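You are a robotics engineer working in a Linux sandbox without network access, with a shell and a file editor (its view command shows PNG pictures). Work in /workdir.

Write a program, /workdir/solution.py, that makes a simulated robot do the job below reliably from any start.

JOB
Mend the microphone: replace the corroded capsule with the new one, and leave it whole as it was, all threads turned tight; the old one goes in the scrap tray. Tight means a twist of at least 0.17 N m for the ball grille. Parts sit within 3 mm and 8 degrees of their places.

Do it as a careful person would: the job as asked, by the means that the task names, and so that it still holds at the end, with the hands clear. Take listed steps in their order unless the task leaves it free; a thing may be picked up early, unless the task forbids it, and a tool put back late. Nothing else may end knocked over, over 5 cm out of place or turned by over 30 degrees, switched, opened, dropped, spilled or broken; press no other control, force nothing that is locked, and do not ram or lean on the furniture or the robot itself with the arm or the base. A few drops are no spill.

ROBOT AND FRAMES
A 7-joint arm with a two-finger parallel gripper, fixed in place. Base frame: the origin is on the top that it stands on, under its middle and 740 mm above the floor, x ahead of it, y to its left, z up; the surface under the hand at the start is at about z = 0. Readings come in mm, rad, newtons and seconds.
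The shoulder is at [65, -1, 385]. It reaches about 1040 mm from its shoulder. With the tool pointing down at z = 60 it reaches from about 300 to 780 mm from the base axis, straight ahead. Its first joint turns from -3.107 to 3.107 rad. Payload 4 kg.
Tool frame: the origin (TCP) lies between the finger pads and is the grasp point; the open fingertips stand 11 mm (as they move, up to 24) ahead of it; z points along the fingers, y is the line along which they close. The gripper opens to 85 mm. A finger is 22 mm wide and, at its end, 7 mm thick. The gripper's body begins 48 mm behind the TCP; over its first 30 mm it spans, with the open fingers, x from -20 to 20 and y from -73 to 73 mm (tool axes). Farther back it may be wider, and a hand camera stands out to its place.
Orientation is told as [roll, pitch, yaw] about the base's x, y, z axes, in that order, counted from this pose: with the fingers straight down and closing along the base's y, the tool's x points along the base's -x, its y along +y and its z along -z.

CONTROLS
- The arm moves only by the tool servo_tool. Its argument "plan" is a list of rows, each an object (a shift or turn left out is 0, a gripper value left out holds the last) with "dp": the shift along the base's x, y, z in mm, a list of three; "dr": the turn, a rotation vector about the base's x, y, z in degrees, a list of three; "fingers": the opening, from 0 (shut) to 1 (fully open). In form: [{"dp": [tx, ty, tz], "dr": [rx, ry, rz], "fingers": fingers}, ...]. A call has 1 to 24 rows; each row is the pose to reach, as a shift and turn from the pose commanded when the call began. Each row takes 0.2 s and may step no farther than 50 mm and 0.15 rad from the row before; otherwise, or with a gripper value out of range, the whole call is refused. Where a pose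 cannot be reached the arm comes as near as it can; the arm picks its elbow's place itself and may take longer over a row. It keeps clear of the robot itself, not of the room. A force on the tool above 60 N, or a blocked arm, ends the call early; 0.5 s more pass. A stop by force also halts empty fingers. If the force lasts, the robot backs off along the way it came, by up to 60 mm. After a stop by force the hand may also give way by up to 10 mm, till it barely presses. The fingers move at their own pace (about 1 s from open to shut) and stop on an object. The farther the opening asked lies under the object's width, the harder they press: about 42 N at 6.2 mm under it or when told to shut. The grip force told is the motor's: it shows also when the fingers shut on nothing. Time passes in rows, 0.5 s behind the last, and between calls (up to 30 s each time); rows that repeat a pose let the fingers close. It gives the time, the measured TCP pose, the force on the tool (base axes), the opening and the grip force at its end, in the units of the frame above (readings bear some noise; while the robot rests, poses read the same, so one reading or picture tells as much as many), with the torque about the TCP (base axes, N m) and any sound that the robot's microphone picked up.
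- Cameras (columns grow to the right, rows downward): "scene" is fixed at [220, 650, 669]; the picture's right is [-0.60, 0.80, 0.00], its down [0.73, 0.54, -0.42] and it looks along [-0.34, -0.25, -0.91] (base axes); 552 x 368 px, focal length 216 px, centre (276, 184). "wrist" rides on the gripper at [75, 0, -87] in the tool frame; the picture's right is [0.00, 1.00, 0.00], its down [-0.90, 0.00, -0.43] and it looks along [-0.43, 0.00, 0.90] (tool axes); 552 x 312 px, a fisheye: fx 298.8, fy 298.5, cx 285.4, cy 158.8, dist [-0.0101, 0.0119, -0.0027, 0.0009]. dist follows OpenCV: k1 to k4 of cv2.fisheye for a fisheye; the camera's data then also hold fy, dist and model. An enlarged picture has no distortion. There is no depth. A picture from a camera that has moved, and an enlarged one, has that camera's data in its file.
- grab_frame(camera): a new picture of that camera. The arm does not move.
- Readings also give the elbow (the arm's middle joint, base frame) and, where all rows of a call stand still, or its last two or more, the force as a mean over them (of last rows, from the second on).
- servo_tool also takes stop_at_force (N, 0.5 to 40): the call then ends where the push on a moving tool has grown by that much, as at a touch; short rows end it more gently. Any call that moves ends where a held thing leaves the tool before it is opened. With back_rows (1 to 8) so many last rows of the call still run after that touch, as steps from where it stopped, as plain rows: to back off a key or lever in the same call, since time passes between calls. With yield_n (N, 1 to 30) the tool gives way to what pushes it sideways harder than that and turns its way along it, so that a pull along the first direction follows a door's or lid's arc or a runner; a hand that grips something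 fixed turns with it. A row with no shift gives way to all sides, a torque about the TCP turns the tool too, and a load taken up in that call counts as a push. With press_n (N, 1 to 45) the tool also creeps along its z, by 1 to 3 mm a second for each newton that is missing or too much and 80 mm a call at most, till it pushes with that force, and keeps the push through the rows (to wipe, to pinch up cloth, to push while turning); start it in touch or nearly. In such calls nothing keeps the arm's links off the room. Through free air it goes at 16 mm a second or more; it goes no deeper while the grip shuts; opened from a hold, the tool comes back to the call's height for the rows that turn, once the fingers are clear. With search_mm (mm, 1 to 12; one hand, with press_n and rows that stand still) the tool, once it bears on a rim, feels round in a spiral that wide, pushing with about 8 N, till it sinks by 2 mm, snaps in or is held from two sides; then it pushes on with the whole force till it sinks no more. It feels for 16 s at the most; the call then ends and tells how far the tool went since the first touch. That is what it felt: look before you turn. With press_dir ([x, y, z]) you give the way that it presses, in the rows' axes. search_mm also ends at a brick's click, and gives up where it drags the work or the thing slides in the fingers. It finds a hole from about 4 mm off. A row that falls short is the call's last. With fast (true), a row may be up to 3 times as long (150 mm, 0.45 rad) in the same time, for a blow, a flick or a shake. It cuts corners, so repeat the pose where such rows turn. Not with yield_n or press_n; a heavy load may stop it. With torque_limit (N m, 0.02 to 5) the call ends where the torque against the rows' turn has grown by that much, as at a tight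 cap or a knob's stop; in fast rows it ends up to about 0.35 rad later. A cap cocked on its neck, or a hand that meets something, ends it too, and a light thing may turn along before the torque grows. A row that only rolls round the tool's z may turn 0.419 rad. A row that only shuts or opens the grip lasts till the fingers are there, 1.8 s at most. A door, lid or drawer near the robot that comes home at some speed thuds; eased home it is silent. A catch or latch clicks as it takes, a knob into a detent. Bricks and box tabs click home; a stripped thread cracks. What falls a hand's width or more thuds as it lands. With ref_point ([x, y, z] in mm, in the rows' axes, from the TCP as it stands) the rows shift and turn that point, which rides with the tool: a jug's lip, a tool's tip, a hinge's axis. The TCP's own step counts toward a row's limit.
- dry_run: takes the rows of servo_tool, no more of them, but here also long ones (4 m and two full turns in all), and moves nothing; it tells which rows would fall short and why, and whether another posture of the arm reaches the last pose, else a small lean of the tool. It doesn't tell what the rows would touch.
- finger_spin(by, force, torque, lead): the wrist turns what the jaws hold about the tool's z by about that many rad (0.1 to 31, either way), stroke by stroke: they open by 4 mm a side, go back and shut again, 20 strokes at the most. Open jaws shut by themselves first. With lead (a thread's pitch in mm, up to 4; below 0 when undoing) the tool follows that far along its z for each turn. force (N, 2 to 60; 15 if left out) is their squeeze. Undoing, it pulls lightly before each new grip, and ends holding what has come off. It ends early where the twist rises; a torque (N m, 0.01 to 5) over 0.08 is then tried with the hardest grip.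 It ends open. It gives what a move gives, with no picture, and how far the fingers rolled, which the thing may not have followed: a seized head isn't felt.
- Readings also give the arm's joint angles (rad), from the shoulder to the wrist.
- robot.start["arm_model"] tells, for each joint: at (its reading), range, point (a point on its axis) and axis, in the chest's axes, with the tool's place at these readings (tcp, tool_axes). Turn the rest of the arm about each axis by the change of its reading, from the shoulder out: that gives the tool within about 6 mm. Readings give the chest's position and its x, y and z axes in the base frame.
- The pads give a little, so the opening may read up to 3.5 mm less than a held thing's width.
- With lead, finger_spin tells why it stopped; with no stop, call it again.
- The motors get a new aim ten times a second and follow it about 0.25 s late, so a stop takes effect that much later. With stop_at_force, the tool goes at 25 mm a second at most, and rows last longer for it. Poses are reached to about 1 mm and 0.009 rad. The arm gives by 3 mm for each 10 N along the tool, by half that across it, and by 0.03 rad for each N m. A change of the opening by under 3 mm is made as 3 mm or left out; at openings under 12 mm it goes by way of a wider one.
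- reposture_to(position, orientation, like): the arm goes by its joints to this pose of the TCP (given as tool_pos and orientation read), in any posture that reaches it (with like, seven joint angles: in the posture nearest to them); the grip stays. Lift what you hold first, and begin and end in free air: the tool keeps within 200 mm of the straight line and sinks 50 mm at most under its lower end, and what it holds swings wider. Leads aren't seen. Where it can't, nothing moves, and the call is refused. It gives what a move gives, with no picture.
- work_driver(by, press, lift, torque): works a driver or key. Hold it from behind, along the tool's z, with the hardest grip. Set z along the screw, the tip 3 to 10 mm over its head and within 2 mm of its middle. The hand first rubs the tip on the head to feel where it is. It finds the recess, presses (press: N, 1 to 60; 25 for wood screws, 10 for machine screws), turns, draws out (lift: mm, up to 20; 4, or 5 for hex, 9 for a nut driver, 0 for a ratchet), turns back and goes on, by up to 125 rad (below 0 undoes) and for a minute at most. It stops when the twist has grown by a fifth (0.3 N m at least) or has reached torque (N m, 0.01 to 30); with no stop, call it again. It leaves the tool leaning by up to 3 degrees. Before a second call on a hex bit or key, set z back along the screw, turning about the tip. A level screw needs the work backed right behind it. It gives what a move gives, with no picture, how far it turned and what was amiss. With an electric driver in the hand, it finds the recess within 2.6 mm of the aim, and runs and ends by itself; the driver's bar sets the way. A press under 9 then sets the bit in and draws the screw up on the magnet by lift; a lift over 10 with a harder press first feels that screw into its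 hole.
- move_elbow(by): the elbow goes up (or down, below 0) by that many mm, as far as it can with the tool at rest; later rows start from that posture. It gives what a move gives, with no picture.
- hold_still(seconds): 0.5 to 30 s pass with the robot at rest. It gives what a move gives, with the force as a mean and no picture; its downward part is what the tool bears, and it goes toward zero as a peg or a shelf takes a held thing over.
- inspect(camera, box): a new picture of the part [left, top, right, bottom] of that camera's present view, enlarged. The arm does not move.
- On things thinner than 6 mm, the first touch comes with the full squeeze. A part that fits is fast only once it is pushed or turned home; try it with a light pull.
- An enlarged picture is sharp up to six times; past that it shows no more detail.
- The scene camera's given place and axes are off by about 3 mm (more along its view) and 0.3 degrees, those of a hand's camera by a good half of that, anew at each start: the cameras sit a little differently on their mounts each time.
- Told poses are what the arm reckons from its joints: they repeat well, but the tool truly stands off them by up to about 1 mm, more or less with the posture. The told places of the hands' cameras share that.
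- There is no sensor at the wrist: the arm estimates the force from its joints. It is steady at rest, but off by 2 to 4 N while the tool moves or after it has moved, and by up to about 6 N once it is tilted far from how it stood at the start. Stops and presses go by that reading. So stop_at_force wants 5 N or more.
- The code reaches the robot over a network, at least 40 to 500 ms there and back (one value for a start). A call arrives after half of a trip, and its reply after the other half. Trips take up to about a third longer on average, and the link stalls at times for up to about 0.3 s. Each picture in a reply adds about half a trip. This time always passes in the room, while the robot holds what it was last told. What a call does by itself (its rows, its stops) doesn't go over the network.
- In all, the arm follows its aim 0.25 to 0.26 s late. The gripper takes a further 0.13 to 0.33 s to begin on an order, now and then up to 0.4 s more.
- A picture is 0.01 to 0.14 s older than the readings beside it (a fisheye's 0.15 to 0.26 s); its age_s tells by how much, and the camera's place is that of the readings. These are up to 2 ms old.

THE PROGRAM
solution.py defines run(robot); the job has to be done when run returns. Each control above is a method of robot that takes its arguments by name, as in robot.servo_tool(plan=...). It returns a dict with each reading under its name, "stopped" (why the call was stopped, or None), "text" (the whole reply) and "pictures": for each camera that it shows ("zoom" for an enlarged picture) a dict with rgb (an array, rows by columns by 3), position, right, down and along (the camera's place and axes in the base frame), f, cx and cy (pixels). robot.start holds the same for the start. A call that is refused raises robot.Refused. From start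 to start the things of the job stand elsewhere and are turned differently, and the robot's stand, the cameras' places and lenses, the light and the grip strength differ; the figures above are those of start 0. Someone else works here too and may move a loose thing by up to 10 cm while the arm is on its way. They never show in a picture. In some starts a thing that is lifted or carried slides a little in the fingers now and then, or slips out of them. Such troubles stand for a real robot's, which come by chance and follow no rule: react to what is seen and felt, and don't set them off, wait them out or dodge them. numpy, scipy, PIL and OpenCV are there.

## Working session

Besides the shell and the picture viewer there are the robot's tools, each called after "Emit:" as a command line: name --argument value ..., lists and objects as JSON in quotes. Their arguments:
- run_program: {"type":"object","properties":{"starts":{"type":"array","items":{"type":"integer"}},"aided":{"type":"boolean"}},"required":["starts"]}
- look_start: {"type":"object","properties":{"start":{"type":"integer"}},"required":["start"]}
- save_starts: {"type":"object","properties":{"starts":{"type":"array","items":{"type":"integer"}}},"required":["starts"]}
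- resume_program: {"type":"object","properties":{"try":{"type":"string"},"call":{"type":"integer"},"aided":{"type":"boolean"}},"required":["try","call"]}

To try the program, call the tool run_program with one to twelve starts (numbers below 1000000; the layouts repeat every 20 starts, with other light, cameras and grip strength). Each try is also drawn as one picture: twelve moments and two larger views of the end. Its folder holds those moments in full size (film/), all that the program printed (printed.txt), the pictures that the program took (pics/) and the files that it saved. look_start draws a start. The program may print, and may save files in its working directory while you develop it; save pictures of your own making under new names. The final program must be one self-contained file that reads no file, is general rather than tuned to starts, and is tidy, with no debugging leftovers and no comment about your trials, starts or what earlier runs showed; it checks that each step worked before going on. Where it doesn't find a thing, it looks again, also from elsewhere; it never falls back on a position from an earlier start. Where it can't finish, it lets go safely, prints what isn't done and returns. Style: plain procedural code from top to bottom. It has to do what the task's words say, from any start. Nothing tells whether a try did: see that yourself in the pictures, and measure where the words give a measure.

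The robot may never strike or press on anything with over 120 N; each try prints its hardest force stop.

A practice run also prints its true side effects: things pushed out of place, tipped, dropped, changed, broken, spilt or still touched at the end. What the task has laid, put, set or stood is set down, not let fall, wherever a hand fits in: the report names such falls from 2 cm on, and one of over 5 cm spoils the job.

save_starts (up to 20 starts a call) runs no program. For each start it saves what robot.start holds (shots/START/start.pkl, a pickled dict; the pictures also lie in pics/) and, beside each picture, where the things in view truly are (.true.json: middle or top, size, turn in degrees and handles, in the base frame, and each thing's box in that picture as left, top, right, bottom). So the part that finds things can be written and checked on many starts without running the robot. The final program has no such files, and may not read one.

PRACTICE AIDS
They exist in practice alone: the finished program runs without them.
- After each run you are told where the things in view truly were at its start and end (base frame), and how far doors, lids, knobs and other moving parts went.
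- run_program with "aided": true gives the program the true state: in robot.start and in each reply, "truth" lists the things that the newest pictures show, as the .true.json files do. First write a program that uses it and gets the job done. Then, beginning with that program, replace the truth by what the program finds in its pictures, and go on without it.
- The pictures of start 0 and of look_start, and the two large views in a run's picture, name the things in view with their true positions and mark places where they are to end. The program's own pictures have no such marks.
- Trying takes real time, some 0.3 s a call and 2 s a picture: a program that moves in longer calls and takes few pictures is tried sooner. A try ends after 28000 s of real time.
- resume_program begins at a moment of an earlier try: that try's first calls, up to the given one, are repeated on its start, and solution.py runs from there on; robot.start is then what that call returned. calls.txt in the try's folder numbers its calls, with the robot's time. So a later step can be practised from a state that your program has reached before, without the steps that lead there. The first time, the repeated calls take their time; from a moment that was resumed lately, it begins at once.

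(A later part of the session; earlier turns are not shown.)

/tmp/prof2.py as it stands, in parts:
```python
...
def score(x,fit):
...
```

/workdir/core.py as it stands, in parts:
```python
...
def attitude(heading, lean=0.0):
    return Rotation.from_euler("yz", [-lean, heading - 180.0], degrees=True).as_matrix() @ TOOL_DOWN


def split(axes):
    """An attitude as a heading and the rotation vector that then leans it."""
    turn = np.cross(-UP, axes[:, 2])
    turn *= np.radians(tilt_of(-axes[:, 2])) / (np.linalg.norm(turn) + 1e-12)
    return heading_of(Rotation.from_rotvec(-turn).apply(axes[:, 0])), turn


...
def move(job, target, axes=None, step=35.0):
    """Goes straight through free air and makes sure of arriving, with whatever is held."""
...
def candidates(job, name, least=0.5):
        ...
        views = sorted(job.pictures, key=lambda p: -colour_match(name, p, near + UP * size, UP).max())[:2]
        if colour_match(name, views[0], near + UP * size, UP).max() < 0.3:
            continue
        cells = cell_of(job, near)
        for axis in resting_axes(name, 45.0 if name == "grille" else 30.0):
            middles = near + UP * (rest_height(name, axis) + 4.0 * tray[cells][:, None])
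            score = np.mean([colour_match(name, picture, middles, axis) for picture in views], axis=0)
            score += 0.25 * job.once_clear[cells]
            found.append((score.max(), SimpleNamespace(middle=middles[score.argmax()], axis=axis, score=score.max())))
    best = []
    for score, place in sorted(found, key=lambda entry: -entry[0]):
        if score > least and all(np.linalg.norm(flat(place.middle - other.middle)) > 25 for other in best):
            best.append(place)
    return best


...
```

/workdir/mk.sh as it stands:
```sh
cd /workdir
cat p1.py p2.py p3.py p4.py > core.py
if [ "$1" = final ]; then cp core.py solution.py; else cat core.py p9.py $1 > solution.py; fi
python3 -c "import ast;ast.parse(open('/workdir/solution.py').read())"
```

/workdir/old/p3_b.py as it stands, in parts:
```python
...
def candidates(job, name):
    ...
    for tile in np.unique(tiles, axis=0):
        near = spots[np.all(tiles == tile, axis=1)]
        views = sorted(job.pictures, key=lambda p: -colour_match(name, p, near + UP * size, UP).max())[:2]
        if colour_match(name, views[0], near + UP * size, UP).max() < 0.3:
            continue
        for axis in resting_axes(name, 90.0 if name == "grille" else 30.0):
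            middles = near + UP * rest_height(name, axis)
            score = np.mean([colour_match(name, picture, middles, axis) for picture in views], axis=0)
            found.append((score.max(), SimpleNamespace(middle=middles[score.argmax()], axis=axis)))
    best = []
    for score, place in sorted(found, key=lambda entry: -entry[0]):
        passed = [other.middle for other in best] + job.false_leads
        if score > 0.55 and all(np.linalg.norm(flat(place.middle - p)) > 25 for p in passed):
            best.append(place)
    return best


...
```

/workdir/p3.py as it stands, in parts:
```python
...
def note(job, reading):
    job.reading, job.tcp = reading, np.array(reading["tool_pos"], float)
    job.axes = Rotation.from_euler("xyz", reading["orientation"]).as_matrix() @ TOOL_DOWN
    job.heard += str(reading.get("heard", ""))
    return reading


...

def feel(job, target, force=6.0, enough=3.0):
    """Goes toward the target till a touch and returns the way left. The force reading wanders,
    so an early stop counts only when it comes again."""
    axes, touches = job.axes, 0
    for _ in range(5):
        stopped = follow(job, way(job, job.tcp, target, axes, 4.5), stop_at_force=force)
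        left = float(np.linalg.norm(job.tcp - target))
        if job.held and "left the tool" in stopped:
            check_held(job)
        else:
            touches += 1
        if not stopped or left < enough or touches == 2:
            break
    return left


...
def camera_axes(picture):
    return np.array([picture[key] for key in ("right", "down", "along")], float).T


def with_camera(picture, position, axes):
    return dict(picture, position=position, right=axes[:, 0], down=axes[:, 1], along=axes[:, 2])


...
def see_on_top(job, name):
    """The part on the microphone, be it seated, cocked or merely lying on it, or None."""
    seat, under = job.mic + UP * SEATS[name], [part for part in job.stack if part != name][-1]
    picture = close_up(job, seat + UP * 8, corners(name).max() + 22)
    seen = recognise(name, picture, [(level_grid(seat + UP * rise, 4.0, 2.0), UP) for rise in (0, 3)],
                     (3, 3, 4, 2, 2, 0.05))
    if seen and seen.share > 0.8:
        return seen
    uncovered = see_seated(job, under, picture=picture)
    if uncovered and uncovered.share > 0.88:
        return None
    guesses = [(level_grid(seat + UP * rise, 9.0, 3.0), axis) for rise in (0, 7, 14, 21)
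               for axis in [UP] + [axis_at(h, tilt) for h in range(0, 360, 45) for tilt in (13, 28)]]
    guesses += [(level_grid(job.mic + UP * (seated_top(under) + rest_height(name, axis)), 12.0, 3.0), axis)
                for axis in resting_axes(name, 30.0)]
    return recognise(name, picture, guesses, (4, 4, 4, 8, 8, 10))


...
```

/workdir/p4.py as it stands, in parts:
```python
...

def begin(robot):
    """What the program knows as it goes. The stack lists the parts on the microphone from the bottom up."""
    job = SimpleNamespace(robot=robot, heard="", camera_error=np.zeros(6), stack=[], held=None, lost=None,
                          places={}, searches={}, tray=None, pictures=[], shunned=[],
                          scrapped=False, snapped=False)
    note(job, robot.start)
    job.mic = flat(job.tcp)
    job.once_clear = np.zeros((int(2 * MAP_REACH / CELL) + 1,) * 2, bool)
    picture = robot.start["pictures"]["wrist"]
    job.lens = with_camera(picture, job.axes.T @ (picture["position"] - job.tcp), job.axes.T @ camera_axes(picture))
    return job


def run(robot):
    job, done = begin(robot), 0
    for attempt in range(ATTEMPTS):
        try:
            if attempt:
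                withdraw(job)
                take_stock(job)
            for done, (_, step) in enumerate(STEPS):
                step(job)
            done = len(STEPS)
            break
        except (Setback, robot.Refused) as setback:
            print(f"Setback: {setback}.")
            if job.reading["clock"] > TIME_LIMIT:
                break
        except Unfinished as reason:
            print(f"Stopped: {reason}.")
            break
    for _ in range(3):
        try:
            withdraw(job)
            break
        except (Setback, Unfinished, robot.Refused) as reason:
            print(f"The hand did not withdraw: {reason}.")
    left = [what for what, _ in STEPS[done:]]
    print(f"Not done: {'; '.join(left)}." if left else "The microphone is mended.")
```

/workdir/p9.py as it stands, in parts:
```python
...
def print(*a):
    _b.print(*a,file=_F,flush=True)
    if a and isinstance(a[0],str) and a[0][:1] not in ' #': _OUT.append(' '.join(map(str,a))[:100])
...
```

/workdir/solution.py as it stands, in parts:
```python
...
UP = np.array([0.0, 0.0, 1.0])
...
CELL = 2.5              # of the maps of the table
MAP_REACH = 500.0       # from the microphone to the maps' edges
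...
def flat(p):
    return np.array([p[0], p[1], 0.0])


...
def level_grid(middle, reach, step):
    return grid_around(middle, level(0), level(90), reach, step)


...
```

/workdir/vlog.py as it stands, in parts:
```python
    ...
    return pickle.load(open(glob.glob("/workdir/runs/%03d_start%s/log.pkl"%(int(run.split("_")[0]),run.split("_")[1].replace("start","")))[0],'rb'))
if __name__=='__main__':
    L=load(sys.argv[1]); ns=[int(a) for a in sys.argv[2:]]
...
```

View /tmp/v.png

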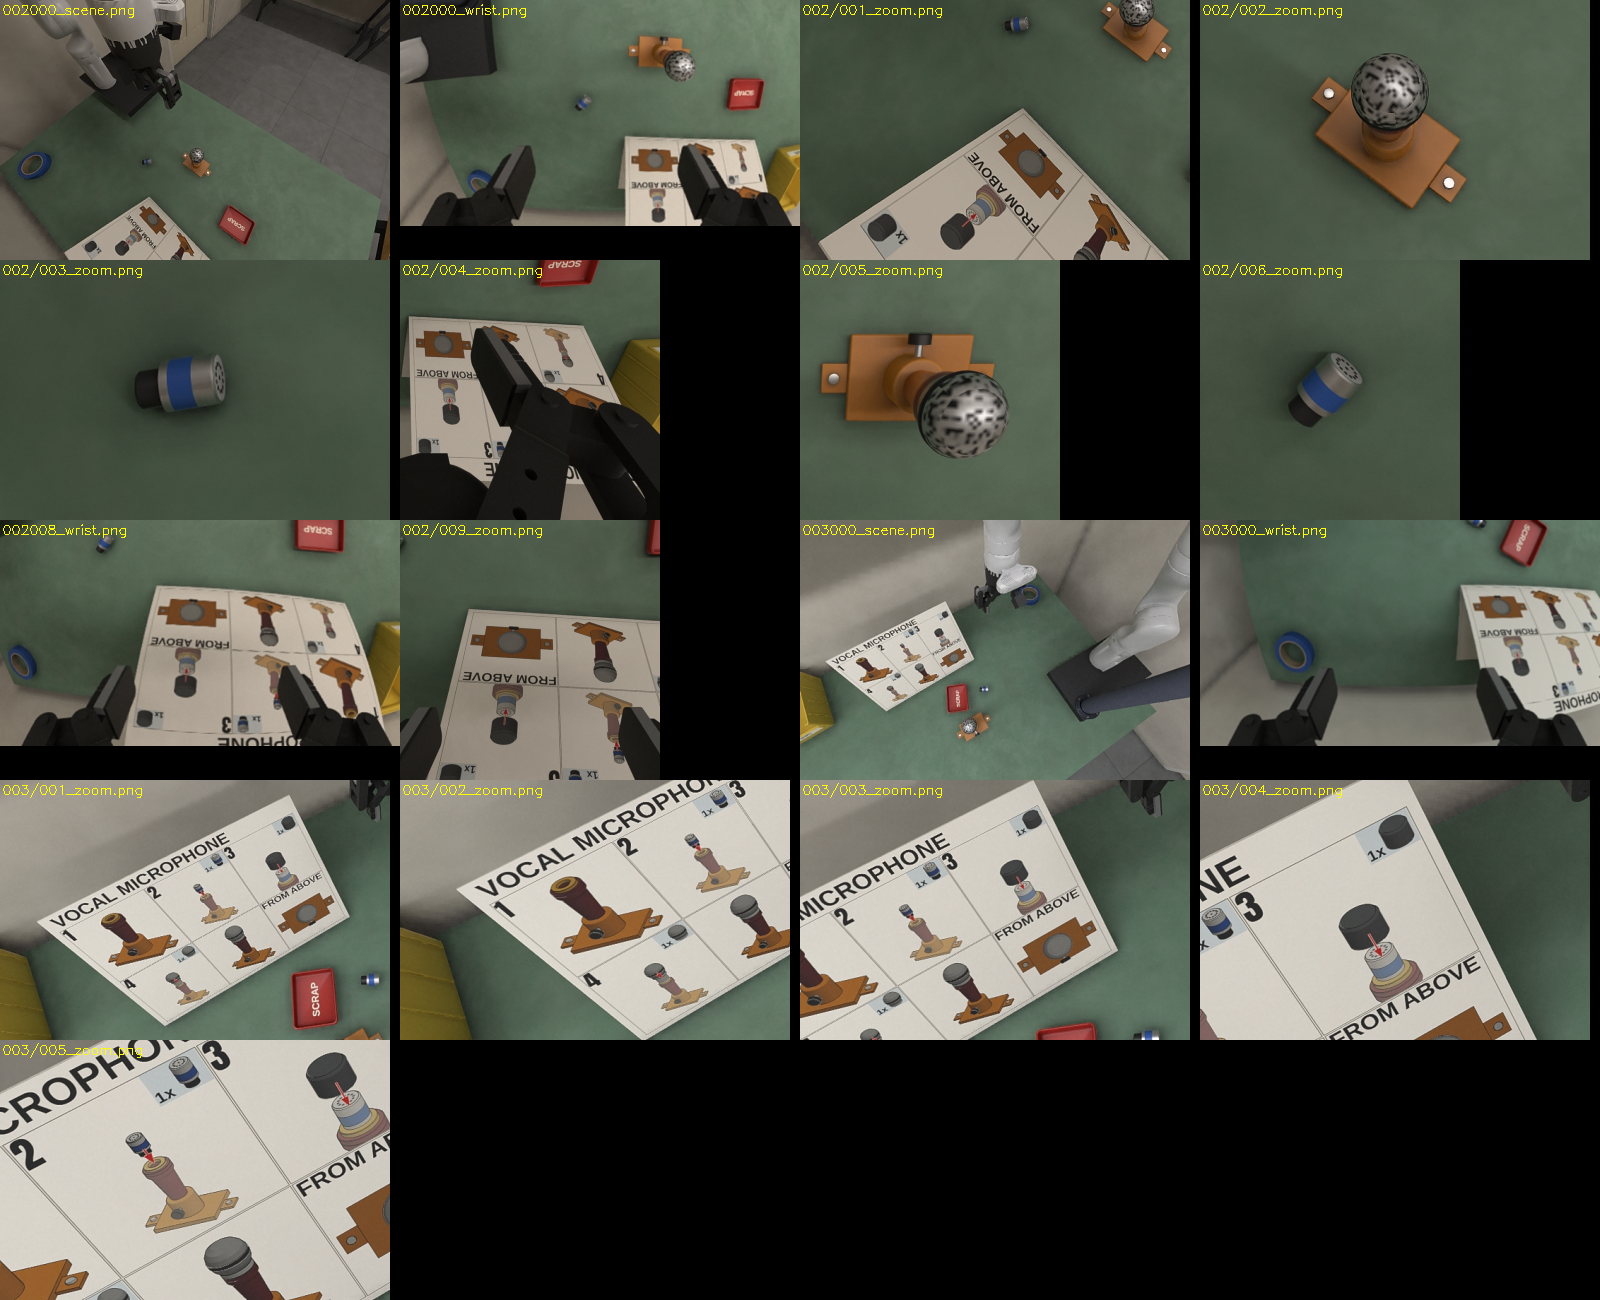

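```bash
cd /workdir; python3 - <<'E'
s=open('p3.py').read()
s=s.replace("SimpleNamespace(middle=middles[score.argmax()], axis=axis, score=score.max())","SimpleNamespace(middle=middles[score.argmax()], axis=axis)")
open('p3.py','w').write(s)
E
sh mk.sh final; awk 'length>118{print FILENAME": "FNR": "length": "$0}' p1.py p2.py p3.py p4.py
cat > /tmp/lint.py <<'E'
import ast,builtins,re
src=open('/workdir/core.py').read(); t=ast.parse(src)
top={}
for n in t.body:
    if isinstance(n,(ast.FunctionDef,ast.ClassDef)): top[n.name]=n
    elif isinstance(n,ast.Assign):
        for x in n.targets: top[x.id]=n
    elif isinstance(n,(ast.Import,ast.ImportFrom)):
        for a in n.names: top[a.asname or a.name]=n
loads=[n.id for n in ast.walk(t) if isinstance(n,ast.Name) and isinstance(n.ctx,ast.Load)]
print('unused top',[k for k in top if k not in loads])
for f in t.body:
    if isinstance(f,ast.FunctionDef):
        st={n.id for n in ast.walk(f) if isinstance(n,ast.Name) and isinstance(n.ctx,ast.Store)}|{a.arg for n in ast.walk(f) if isinstance(n,ast.arguments) for a in n.args+([n.kwarg] if n.kwarg else [])}|{n.name for n in ast.walk(f) if isinstance(n,(ast.FunctionDef,ast.ExceptHandler)) and n is not f and n.name}
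        ld={n.id for n in ast.walk(f) if isinstance(n,ast.Name) and isinstance(n.ctx,ast.Load)}
        if st-ld-{'_'}: print(f.name,'unused',st-ld-{'_'})
        if ld-st-set(top)-set(dir(builtins)): print(f.name,'UNDEFINED',ld-st-set(top)-set(dir(builtins)))
        if st&set(top): print(f.name,'shadows',st&set(top))
from collections import Counter
print(Counter(re.findall(r'job\.(\w+)',src)))
# default args never overridden
calls={}
for n in ast.walk(t):
    if isinstance(n,ast.Call) and isinstance(n.func,ast.Name): calls.setdefault(n.func.id,[]).append(n)
for f in t.body:
    if isinstance(f,ast.FunctionDef) and f.args.defaults:
        for i,a in list(enumerate(f.args.args))[-len(f.args.defaults):]:
            used=[len(c.args)>i or any(k.arg==a.arg for k in c.keywords) or any(isinstance(x,ast.Starred) for x in c.args) for c in calls.get(f.name,[])]
            if not any(used): print('never given',f.name,a.arg)
            if all(used): print('always given',f.name,a.arg)
E
python3 /tmp/lint.py
```

```text
unused top ['run']
see_on_top shadows {'rise'}
Counter({'tcp': 45, 'mic': 43, 'held': 36, 'axes': 29, 'reading': 24, 'stack': 22, 'places': 20, 'lost': 17, 'tray': 14, 'heard': 7, 'cells': 7, 'bare': 7, 'robot': 6, 'shunned': 6, 'lens': 6, 'pictures': 5, 'once_clear': 5, 'sightings': 4, 'snapped': 4, 'camera_error': 3, 'vacated': 3, 'plate': 3, 'searches': 3, 'scrapped': 3})
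always given feel force
```

```bash
cd /workdir; python3 - <<'E'
s=open('p3.py').read()
s=s.replace("[(level_grid(seat + UP * rise, 4.0, 2.0), UP) for rise in (0, 3)]","[(level_grid(seat + UP * over, 4.0, 2.0), UP) for over in (0, 3)]")
s=s.replace("(level_grid(seat + UP * rise, 9.0, 3.0), axis) for rise in (0, 7, 14, 21)","(level_grid(seat + UP * over, 9.0, 3.0), axis) for over in (0, 7, 14, 21)")
s=s.replace("def feel(job, target, force=6.0, enough=3.0):","def feel(job, target, force, enough=3.0):")
open('p3.py','w').write(s)
s=open('p4.py').read()
a=s.index('def begin(robot):'); b=s.index('def run(robot):')
s=s[:a]+'''def begin(robot):
    """What the program knows as it goes."""
    job = SimpleNamespace(
        robot=robot,
        heard="",                   # sounds since they were last cleared
        camera_error=np.zeros(6),   # shift and turn of the hand camera on its mount
        stack=[],                   # the parts on the microphone, from the bottom up
        places={},                  # the poses of the loose parts
        held=None,                  # the part in the fingers and its pose in the tool's axes
        lost=None,                  # the part to look for after a setback
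        searches={},                # the searches under way, by part
        shunned=[],                 # poses of the hand that were tried before
        pictures=[],                # of the last survey
        once_clear=np.zeros((int(2 * MAP_REACH / CELL) + 1,) * 2, bool),
        tray=None, scrapped=False, snapped=False)
    note(job, robot.start)
    job.mic = flat(job.tcp)
    picture = robot.start["pictures"]["wrist"]
    job.lens = with_camera(picture, job.axes.T @ (picture["position"] - job.tcp), job.axes.T @ camera_axes(picture))
    return job


'''+s[b:]
open('p4.py','w').write(s)
E
sh mk.sh final; python3 /tmp/lint.py; cp solution.py old/final_a.py
```

```text
unused top ['run']
Counter({'tcp': 45, 'mic': 43, 'held': 36, 'axes': 29, 'reading': 24, 'stack': 22, 'places': 20, 'lost': 17, 'tray': 14, 'heard': 7, 'cells': 7, 'bare': 7, 'robot': 6, 'shunned': 6, 'lens': 6, 'pictures': 5, 'once_clear': 4, 'sightings': 4, 'snapped': 4, 'camera_error': 3, 'vacated': 3, 'plate': 3, 'searches': 3, 'scrapped': 3})
```

Emit:
run_program --starts '[10,11,12,13,14]'

```text
start 10: the program ran to its end; ended at 659 s after 279 calls; force stops 0; side effects: none; picture: runs/034_start10/film.png
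truly, at the start (base frame, mm): new capsule middle [319.0, 539.0, 12.0], turned 160.0 degrees; ball grille middle [200.0, 520.0, 145.0], turned -90.0 degrees; scrap tray top [388.0, 719.0, 4.0], turned -113.0 degrees; leaflet middle [556.0, 381.0, 133.0], turned -91.0 degrees
truly, at the end (base frame, mm): ball grille middle [200.0, 520.0, 145.0], turned 59.0 degrees; corroded capsule middle [374.0, 689.0, 16.0], turned -23.0 degrees; scrap tray top [388.0, 719.0, 4.0], turned -113.0 degrees; scrap tray middle [388.0, 719.0, 11.0], turned -113.0 degrees; leaflet middle [556.0, 381.0, 133.0], turned -91.0 degrees
The grille holds a twist of 0.59 N m.
The microphone is mended.

start 11: the program ran to its end; ended at 830 s after 423 calls; force stops 0; side effects: pressed on green bench shelf with the arm or base; picture: runs/034_start11/film.png
truly, at the start (base frame, mm): new capsule middle [487.0, -47.0, 12.0], turned 83.0 degrees; ball grille middle [368.0, 297.0, 145.0], turned -135.0 degrees; scrap tray top [462.0, 175.0, 4.0], turned -134.0 degrees
truly, at the end (base frame, mm): ball grille middle [368.0, 297.0, 145.0], turned 20.0 degrees; corroded capsule middle [492.0, 189.0, 16.0], turned 113.0 degrees; scrap tray top [463.0, 175.0, 4.0], turned -134.0 degrees; scrap tray middle [463.0, 175.0, 11.0], turned -134.0 degrees
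Setback: the arm did not get there: stopped in row 10: the arm was blocked; the commanded pose is now the measured one.
Setback: the arm did not get there: stopped in row 14: the arm was blocked (forearm on something outside); the commanded pose is now the measured one.
Setback: the arm did not get there: stopped in row 10: the arm was blocked; the commanded pose is now the measured one.
Setback: the arm did not get there: stopped in row 11: the arm was blocked; the commanded pose is now the measured one.
Setback: the arm did not get there: stopped in row 6: the arm was blocked (upper arm on something outside); the commanded pose is now the measured one.
Setback: the new capsule is no longer in the fingers.
The grille holds a twist of 0.57 N m.
The microphone is mended.

start 12: the program ran to its end; ended at 637 s after 284 calls; force stops 0; side effects: none; picture: runs/034_start12/film.png
truly, at the start (base frame, mm): new capsule middle [493.0, 167.0, 12.0], turned -163.0 degrees; ball grille middle [580.0, 200.0, 145.0], turned 0.0 degrees; scrap tray top [424.0, 304.0, 4.0], turned 39.0 degrees; scrap tray middle [424.0, 304.0, 11.0], turned 39.0 degrees
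truly, at the end (base frame, mm): ball grille middle [580.0, 200.0, 145.0], turned 154.0 degrees; corroded capsule middle [422.0, 302.0, 23.0], turned 17.0 degrees; scrap tray top [424.0, 304.0, 4.0], turned 39.0 degrees; scrap tray middle [424.0, 304.0, 11.0], turned 39.0 degrees; leaflet middle [672.0, 564.0, 133.0], turned 6.0 degrees
The grille holds a twist of 0.59 N m.
The microphone is mended.

start 13: the program ran to its end; ended at 582 s after 276 calls; force stops 0; side effects: none; picture: runs/034_start13/film.png
truly, at the start (base frame, mm): new capsule middle [241.0, 390.0, 12.0], turned -59.0 degrees; ball grille middle [150.0, 570.0, 145.0], turned -90.0 degrees; scrap tray top [278.0, 635.0, 4.0], turned -43.0 degrees
truly, at the end (base frame, mm): ball grille middle [150.0, 570.0, 145.0], turned 64.0 degrees; corroded capsule middle [278.0, 634.0, 23.0], turned -100.0 degrees; scrap tray top [278.0, 635.0, 4.0], turned -43.0 degrees; scrap tray middle [278.0, 635.0, 11.0], turned -43.0 degrees; leaflet middle [531.0, 596.0, 133.0], turned -100.0 degrees
The grille holds a twist of 0.56 N m.
The microphone is mended.

start 14: the program ran to its end; ended at 596 s after 262 calls; force stops 0; side effects: none; picture: runs/034_start14/film.png
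truly, at the start (base frame, mm): new capsule middle [271.0, 322.0, 12.0], turned -47.0 degrees; ball grille middle [403.0, 332.0, 145.0], turned -135.0 degrees; scrap tray top [556.0, 428.0, 4.0], turned -107.0 degrees
truly, at the end (base frame, mm): ball grille middle [403.0, 332.0, 145.0], turned 15.0 degrees; corroded capsule middle [553.0, 426.0, 23.0], turned -130.0 degrees; scrap tray top [556.0, 428.0, 4.0], turned -107.0 degrees; scrap tray middle [556.0, 428.0, 11.0], turned -107.0 degrees
The grille holds a twist of 0.63 N m.
The microphone is mended.
```

View /workdir/runs/034_start11/film.png

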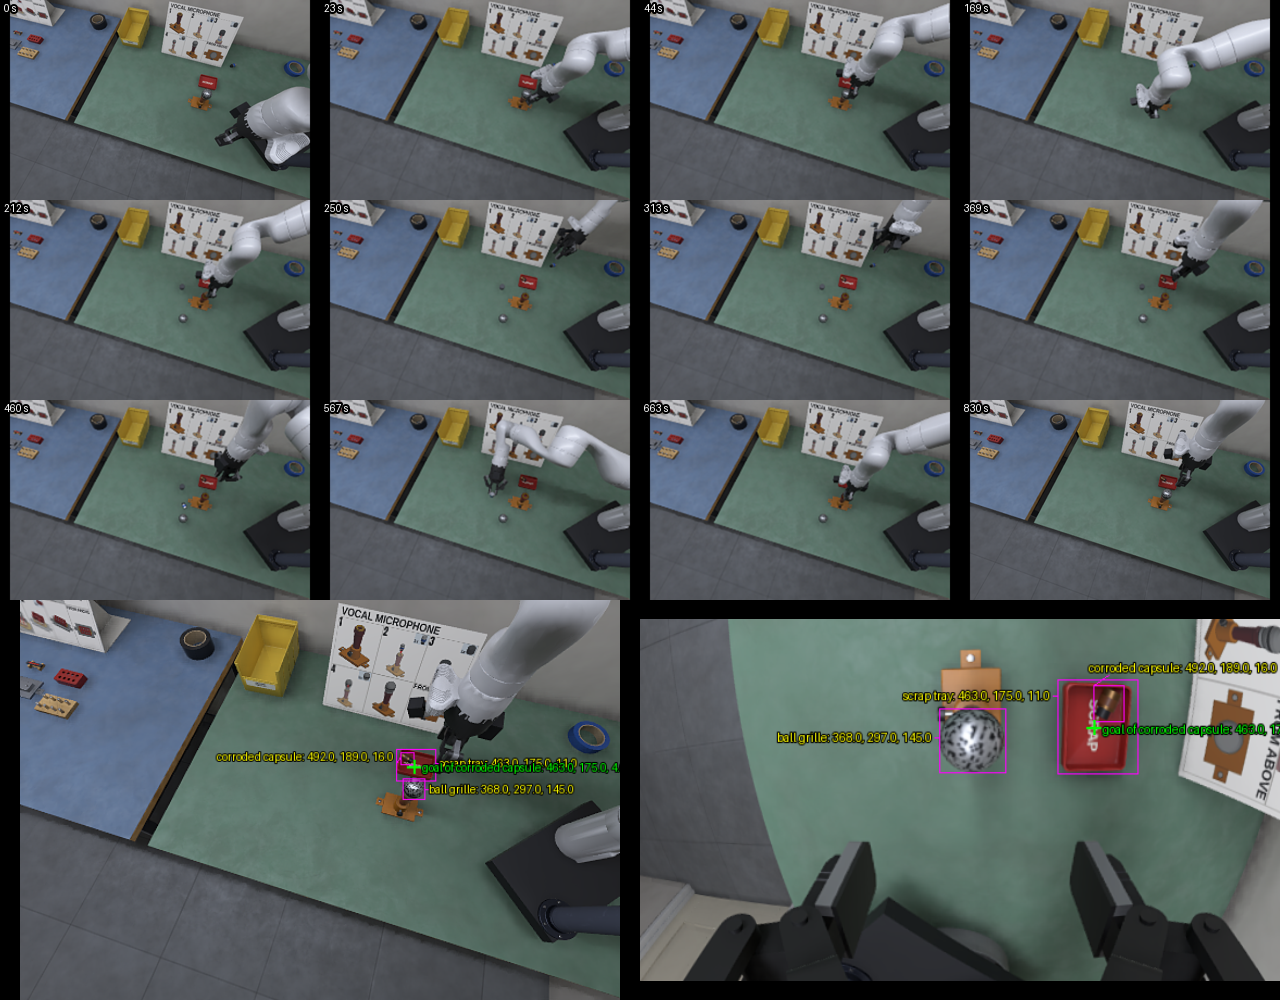

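```bash
cd /workdir; head -c 1500 runs/034_start11/calls.txt; echo; grep -n -i "block" runs/034_start11/calls.txt | cut -c1-400; ls runs/034_start11
```

```text
1 2.4 s reposture_to
2 3.8 s servo_tool
3 5.4 s servo_tool
4 5.5 s inspect
5 6.9 s servo_tool
6 7.0 s grab_frame
7 10.4 s servo_tool
8 10.5 s grab_frame
9 13.8 s servo_tool
10 13.9 s grab_frame
11 17.2 s servo_tool
12 17.4 s grab_frame
13 19.1 s servo_tool
14 19.2 s inspect
15 22.6 s servo_tool
16 22.6 s inspect
17 26.0 s servo_tool
18 26.3 s inspect
19 29.7 s servo_tool
20 29.8 s inspect
21 38.3 s servo_tool
22 39.4 s servo_tool
23 43.6 s servo_tool
24 43.7 s inspect
25 45.3 s servo_tool
26 46.3 s servo_tool
27 47.3 s servo_tool
28 49.5 s servo_tool
29 51.7 s servo_tool
30 122.3 s finger_spin
31 159.2 s finger_spin
32 161.2 s servo_tool
33 161.3 s inspect
34 162.0 s dry_run
35 163.1 s servo_tool
36 168.5 s servo_tool
37 169.7 s servo_tool
38 171.5 s servo_tool
39 171.6 s grab_frame
40 173.1 s servo_tool
41 173.2 s inspect
42 175.5 s servo_tool
43 177.1 s servo_tool
44 178.3 s servo_tool
45 179.7 s servo_tool
46 180.9 s servo_tool
47 183.0 s servo_tool
48 184.8 s servo_tool
49 184.9 s inspect
50 186.3 s servo_tool
51 187.3 s servo_tool
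52 188.3 s servo_tool
53 189.3 s servo_tool
54 191.5 s servo_tool
55 192.9 s servo_tool
56 194.5 s servo_tool
57 194.6 s inspect
58 195.2 s dry_run
59 196.2 s servo_tool
60 198.0 s servo_tool
61 199.8 s servo_tool
62 199.9 s grab_frame
63 201.4 s servo_tool
64 201.5 s inspect
65 202.7 s servo_tool
66 204.1 s servo_tool
67 205.2 s servo_tool
68 206.8 s servo_tool
69 208.1 s servo_tool
70 210.2 s servo_tool
71 212.0 s servo_tool
72 212.1 s inspec
calls.txt
film
film.png
pics
printed.txt
solution.py
```

```bash
cd /workdir; cat > /tmp/sheet.py <<'E'
import cv2,glob,numpy as np,sys
def sheet(fs,cols=3,w=552,h=368,out='/tmp/v.png',gain=1.0):
    ims=[]
    for f in fs:
        im=cv2.imread(f); s=min(w/im.shape[1],h/im.shape[0]); im=cv2.resize(im,None,fx=s,fy=s,interpolation=cv2.INTER_AREA)
        im=(255*(im/255.)**0.8).astype(np.uint8)
        c=np.zeros((h,w,3),np.uint8); c[:im.shape[0],:im.shape[1]]=im[:h,:w]; cv2.putText(c,f.split('/')[-3]+' '+f.split('/')[-1],(2,14),0,0.45,(0,255,255)); ims.append(c)
    while len(ims)%cols: ims.append(np.zeros_like(ims[0]))
    cv2.imwrite(out,np.vstack([np.hstack(ims[i:i+cols]) for i in range(0,len(ims),cols)]))
if __name__=='__main__': sheet(sys.argv[1:])
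E
ls runs/034_start11/pics/*wrist.png | xargs -n1 basename | tr '\n' ' '; ls runs/034_start11/film; P=runs/034_start11/pics; python3 /tmp/sheet.py $P/000_scene.png $P/000_wrist.png $P/006_wrist.png $P/008_wrist.png $P/010_wrist.png $P/012_wrist.png; cat $P/000_scene.json
```

```text
000_wrist.png 007_wrist.png 009_wrist.png 012_wrist.png 015_wrist.png 050_wrist.png 076_wrist.png 106_wrist.png 117_wrist.png 129_wrist.png 132_wrist.png 134_wrist.png 136_wrist.png 148_wrist.png 150_wrist.png 152_wrist.png 154_wrist.png 166_wrist.png 169_wrist.png 171_wrist.png 173_wrist.png 185_wrist.png 187_wrist.png 190_wrist.png 192_wrist.png 204_wrist.png 206_wrist.png 208_wrist.png 210_wrist.png 237_wrist.png 239_wrist.png 241_wrist.png 244_wrist.png 263_wrist.png 291_wrist.png 319_wrist.png 00_0s.png
01_23s.png
02_44s.png
03_169s.png
04_212s.png
05_250s.png
06_313s.png
07_369s.png
08_460s.png
09_567s.png
10_663s.png
11_830s.png
{"position": [220.0, 650.0, 829.0], "right": [-0.4742, -0.8804, 0.0], "down": [-0.8196, 0.4415, -0.3651], "along": [0.3214, -0.1731, -0.931], "f": 264.5, "cx": 276.0, "cy": 184.0, "age_s": 0.116}[ WARN:0@0.103] global loadsave.cpp:275 findDecoder imread_('runs/034_start11/pics/006_wrist.png'): can't open/read file: check file path/integrity
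Traceback (most recent call last):
  File "/tmp/sheet.py", line 10, in <module>
    if __name__=='__main__': sheet(sys.argv[1:])
                             ~~~~~^^^^^^^^^^^^^^
  File "/tmp/sheet.py", line 5, in sheet
    im=cv2.imread(f); s=min(w/im.shape[1],h/im.shape[0]); im=cv2.resize(im,None,fx=s,fy=s,interpolation=cv2.INTER_AREA)
                              ^^^^^^^^
AttributeError: 'NoneType' object has no attribute 'shape'
```

View /tmp/v.png

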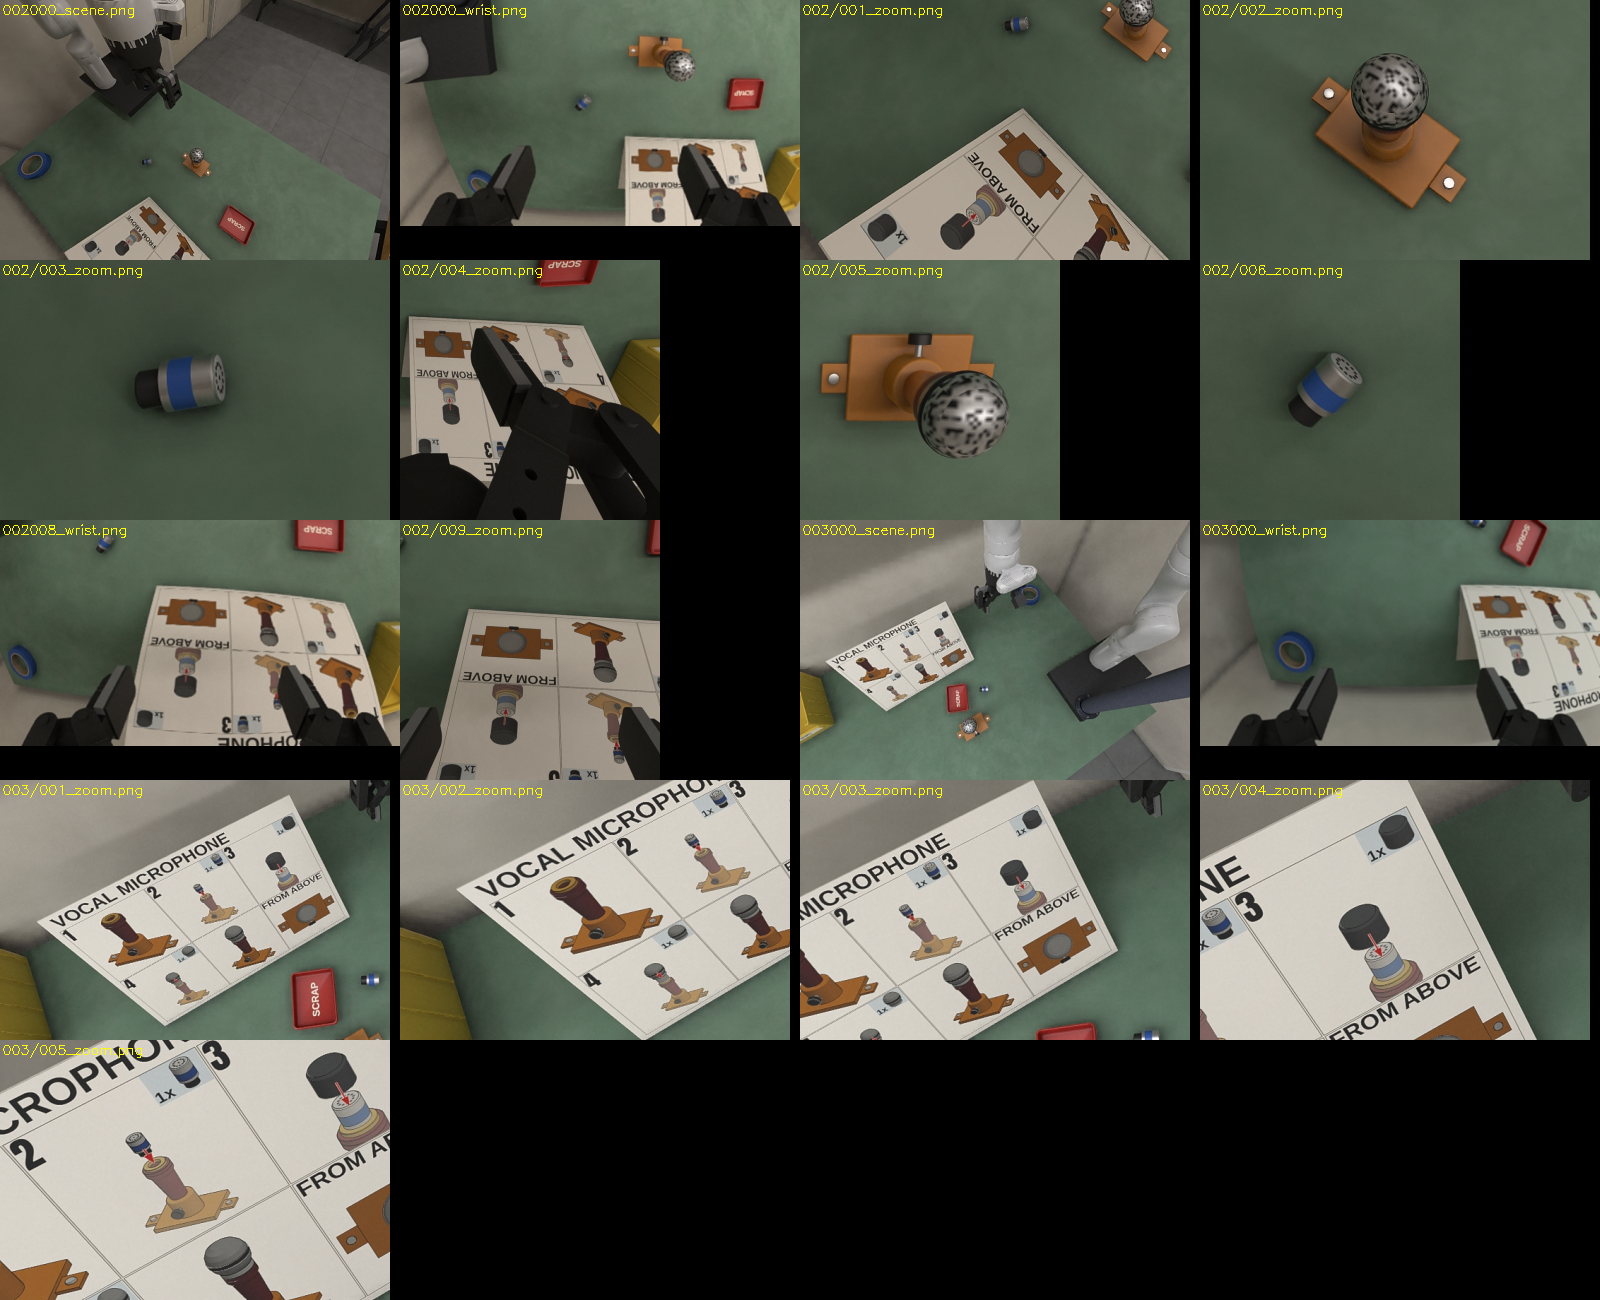

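```bash
cd /workdir; P=runs/034_start11/pics; python3 /tmp/sheet.py $P/000_scene.png $P/000_wrist.png $P/007_wrist.png $P/009_wrist.png $P/012_wrist.png $P/015_wrist.png runs/034_start11/film/05_250s.png runs/034_start11/film/06_313s.png runs/034_start11/film/07_369s.png; sed -n 95,215p runs/034_start11/calls.txt | tr '\n' ';' | sed 's/servo_tool/sv/g'
```

```text
95 239.1 s sv;96 240.5 s sv;97 241.0 s dry_run;98 242.8 s sv;99 244.1 s sv;100 244.2 s grab_frame;101 244.3 s inspect;102 246.5 s dry_run;103 247.3 s sv;104 249.8 s sv;105 251.0 s sv;106 252.6 s sv;107 255.7 s sv;108 257.3 s sv;109 258.7 s sv;110 262.9 s sv;111 263.0 s grab_frame;112 266.3 s sv;113 266.4 s grab_frame;114 269.6 s sv;115 269.8 s grab_frame;116 273.0 s sv;117 273.1 s grab_frame;118 273.7 s dry_run;119 274.5 s sv;120 280.0 s sv;121 284.0 s sv;122 286.0 s sv;123 289.7 s sv;124 291.3 s sv;125 292.7 s sv;126 296.9 s sv;127 297.1 s grab_frame;128 300.3 s sv;129 300.4 s grab_frame;130 303.7 s sv;131 303.9 s grab_frame;132 307.2 s sv;133 307.3 s grab_frame;134 307.9 s dry_run;135 308.7 s sv;136 311.3 s sv;137 312.7 s sv;138 316.5 s reposture_to;139 317.9 s sv;140 321.0 s sv;141 322.6 s sv;142 324.0 s sv;143 328.2 s sv;144 328.4 s grab_frame;145 331.6 s sv;146 331.7 s grab_frame;147 335.0 s sv;148 335.1 s grab_frame;149 338.4 s sv;150 338.5 s grab_frame;151 339.1 s dry_run;152 339.9 s sv;153 343.9 s sv;154 346.6 s sv;155 349.1 s sv;156 351.1 s sv;157 355.4 s sv;158 357.0 s sv;159 358.4 s sv;160 362.6 s sv;161 362.7 s grab_frame;162 366.0 s sv;163 366.1 s grab_frame;164 369.3 s sv;165 369.5 s grab_frame;166 372.7 s sv;167 372.9 s grab_frame;168 373.5 s dry_run;169 374.3 s sv;170 379.8 s sv;171 381.6 s sv;172 384.5 s sv;173 386.5 s sv;174 389.8 s sv;175 391.4 s sv;176 392.8 s sv;177 397.0 s sv;178 397.1 s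 grab_frame;179 400.4 s sv;180 400.5 s grab_frame;181 403.8 s sv;182 403.9 s grab_frame;183 407.2 s sv;184 407.3 s grab_frame;185 407.9 s dry_run;186 408.7 s sv;187 412.7 s sv;188 415.7 s sv;189 415.8 s inspect;190 417.6 s sv;191 418.6 s sv;192 419.6 s sv;193 420.7 s sv;194 423.7 s sv;195 425.5 s sv;196 425.6 s inspect;197 427.9 s sv;198 428.2 s dry_run;199 429.7 s sv;200 435.1 s sv;201 436.3 s sv;202 438.1 s sv;203 440.4 s sv;204 442.4 s sv;205 444.0 s sv;206 444.1 s inspect;207 445.7 s sv;208 449.9 s sv;209 450.0 s grab_frame;210 453.3 s sv;211 453.5 s grab_frame;212 456.8 s sv;213 456.9 s grab_frame;214 460.2 s sv;215 460.3 s grab_frame;
```

View /tmp/v.png

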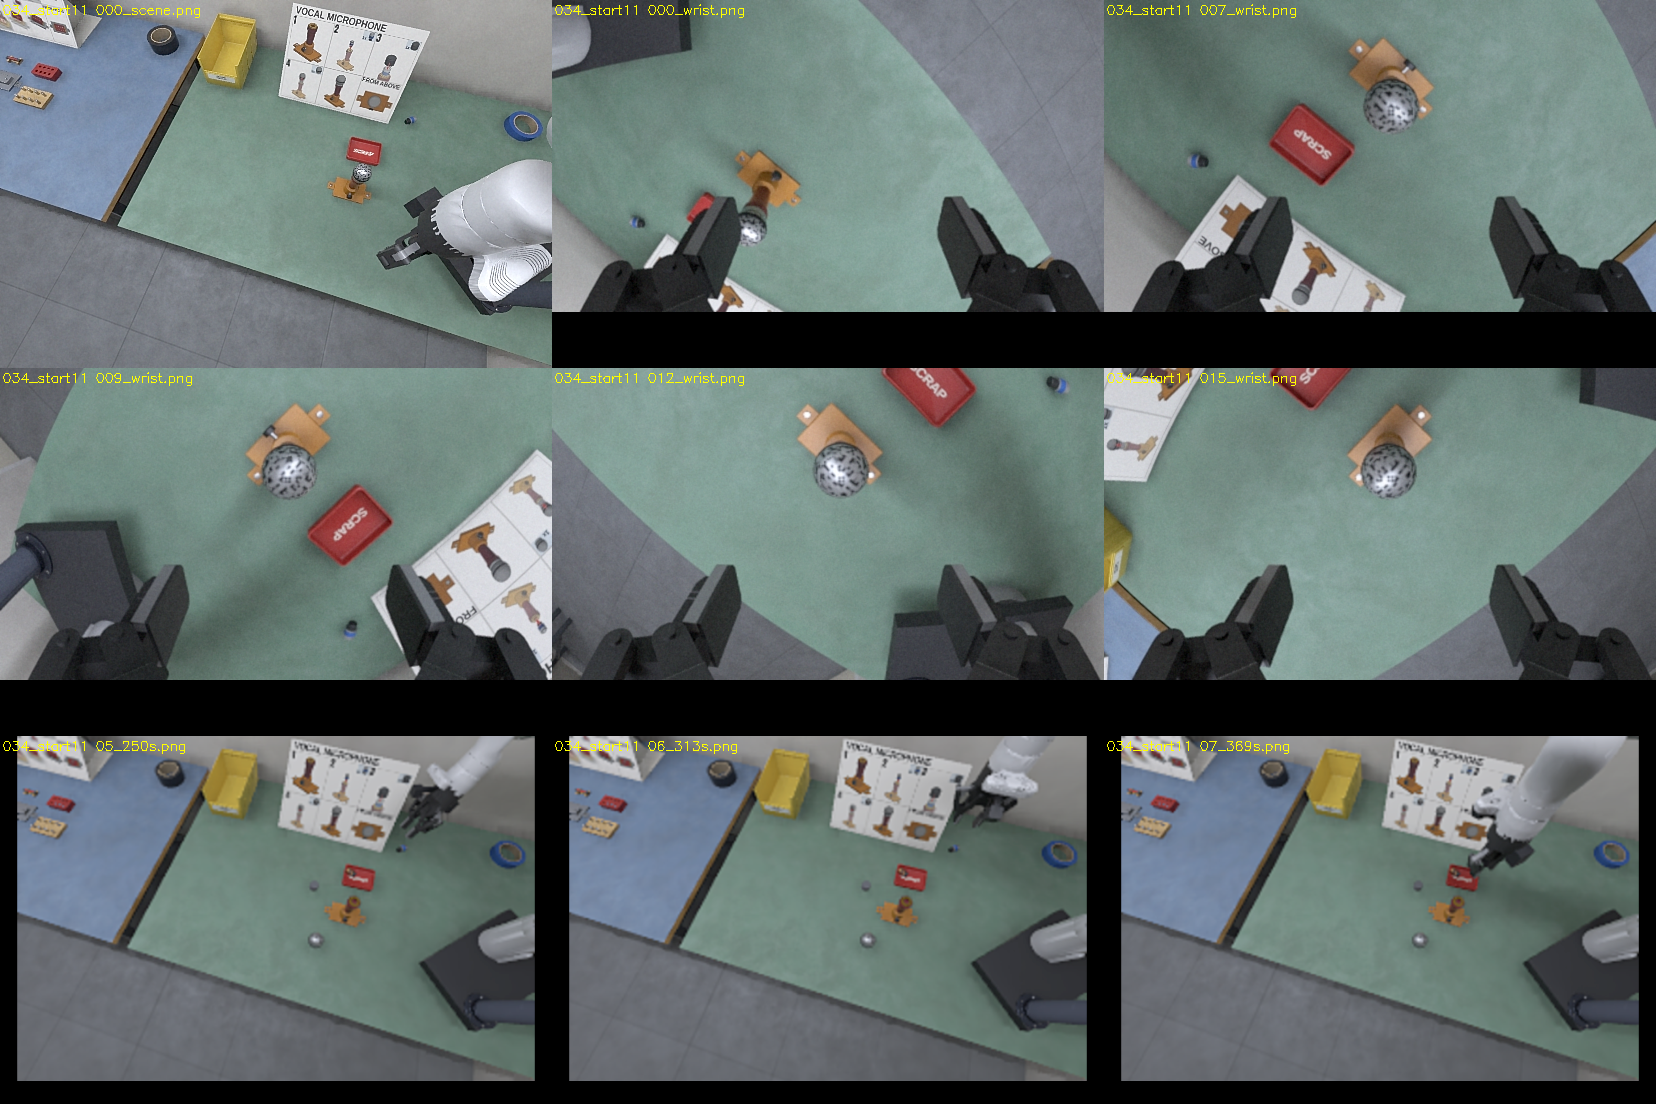

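```bash
cd /workdir; ls shots; python3 - <<'E'
import sys; sys.path.insert(0,'/tmp')
from sheet import sheet
import glob
fs=['runs/031_start%d/pics/000_scene.png'%i for i in range(1,10)]+['runs/033_start40/pics/000_scene.png']+['runs/034_start%d/pics/000_scene.png'%i for i in range(10,15)]
sheet(fs,cols=4,w=414,h=276)
E
```

```text
0
1
2
3
4
5
6
7
8
9
```

View /tmp/v.png

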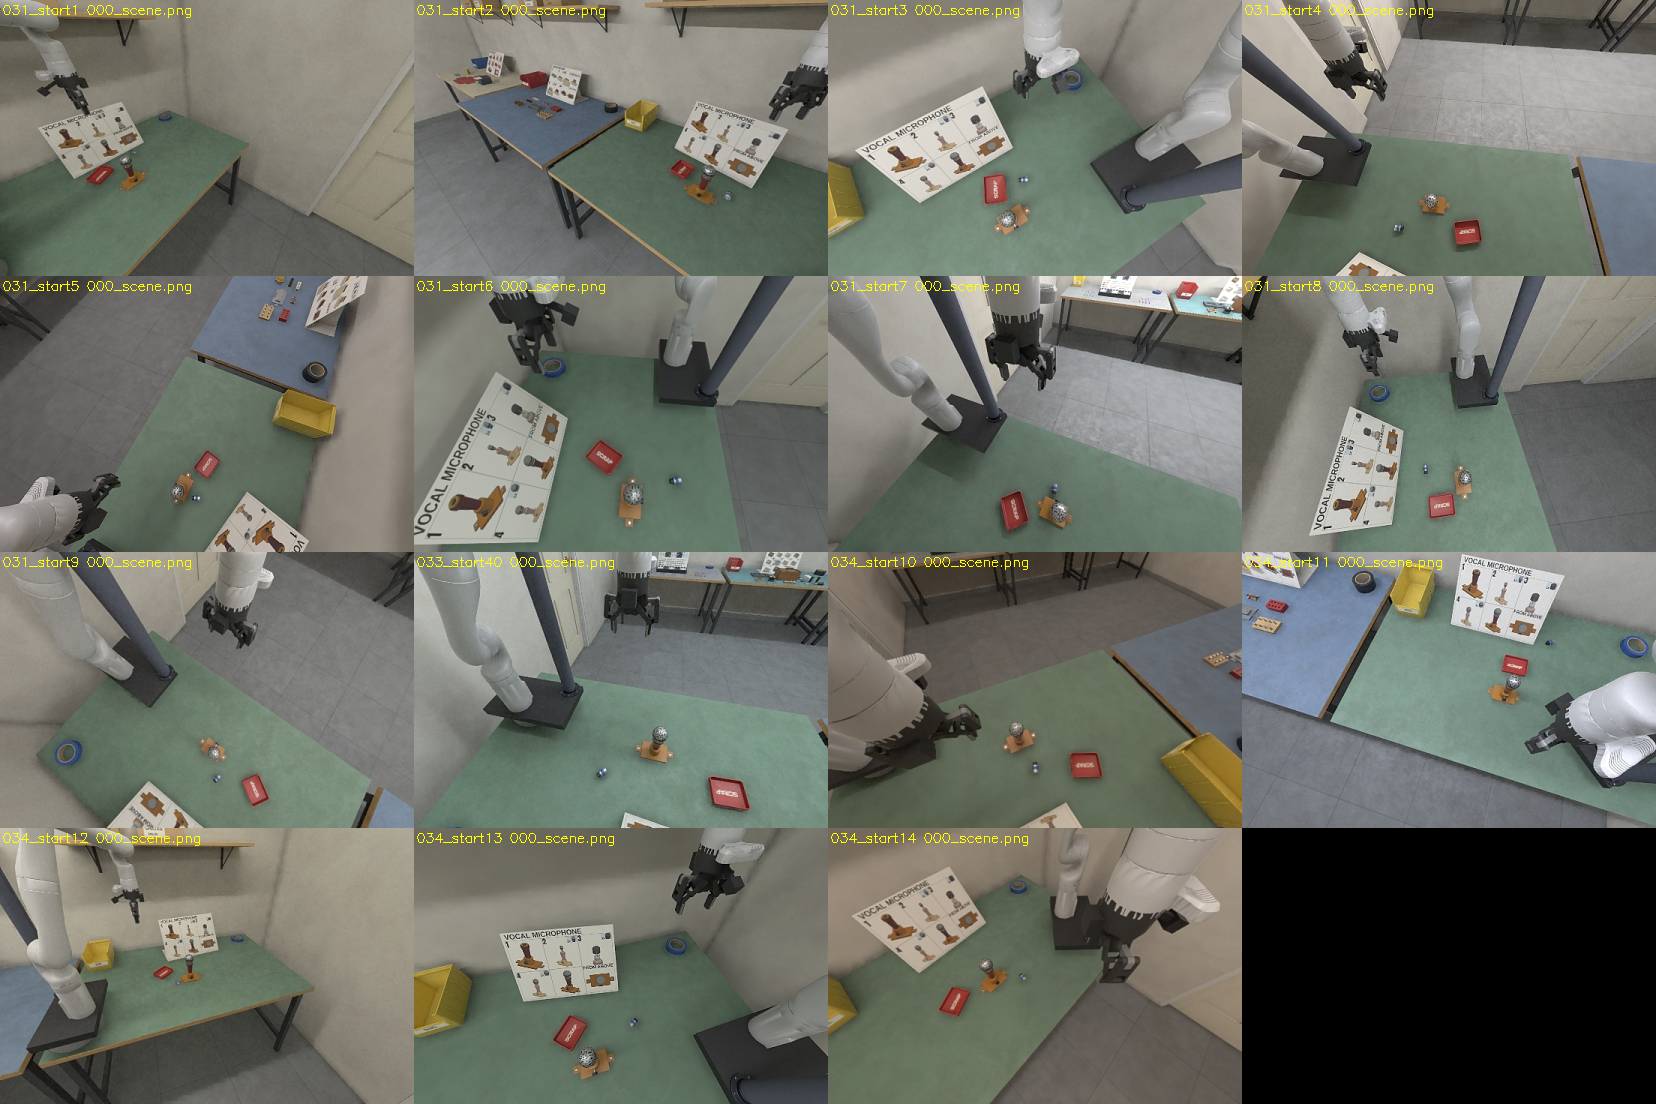

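```bash
cd /workdir; cat > /tmp/ex.py <<'E'

def run(robot):
    job=begin(robot)
    move(job,np.array([450.,200,420]),attitude(split(job.axes)[0]))
    for p,h,lean in (((520,200,480),180,55),((520,200,640),180,70),((520,-150,600),180,65),((520,-150,600),140,60),((520,420,600),190,65)):
        try:
            move(job,np.array(p,float),attitude(h,lean)); robot.grab_frame(camera='wrist'); print(job.tcp,job.reading['joint angles'],job.reading['elbow'])
        except Exception as e: print(e)
    print(robot.start['arm_model'])
E
cat core.py /tmp/ex.py > solution.py
```

```text
(no output)
```

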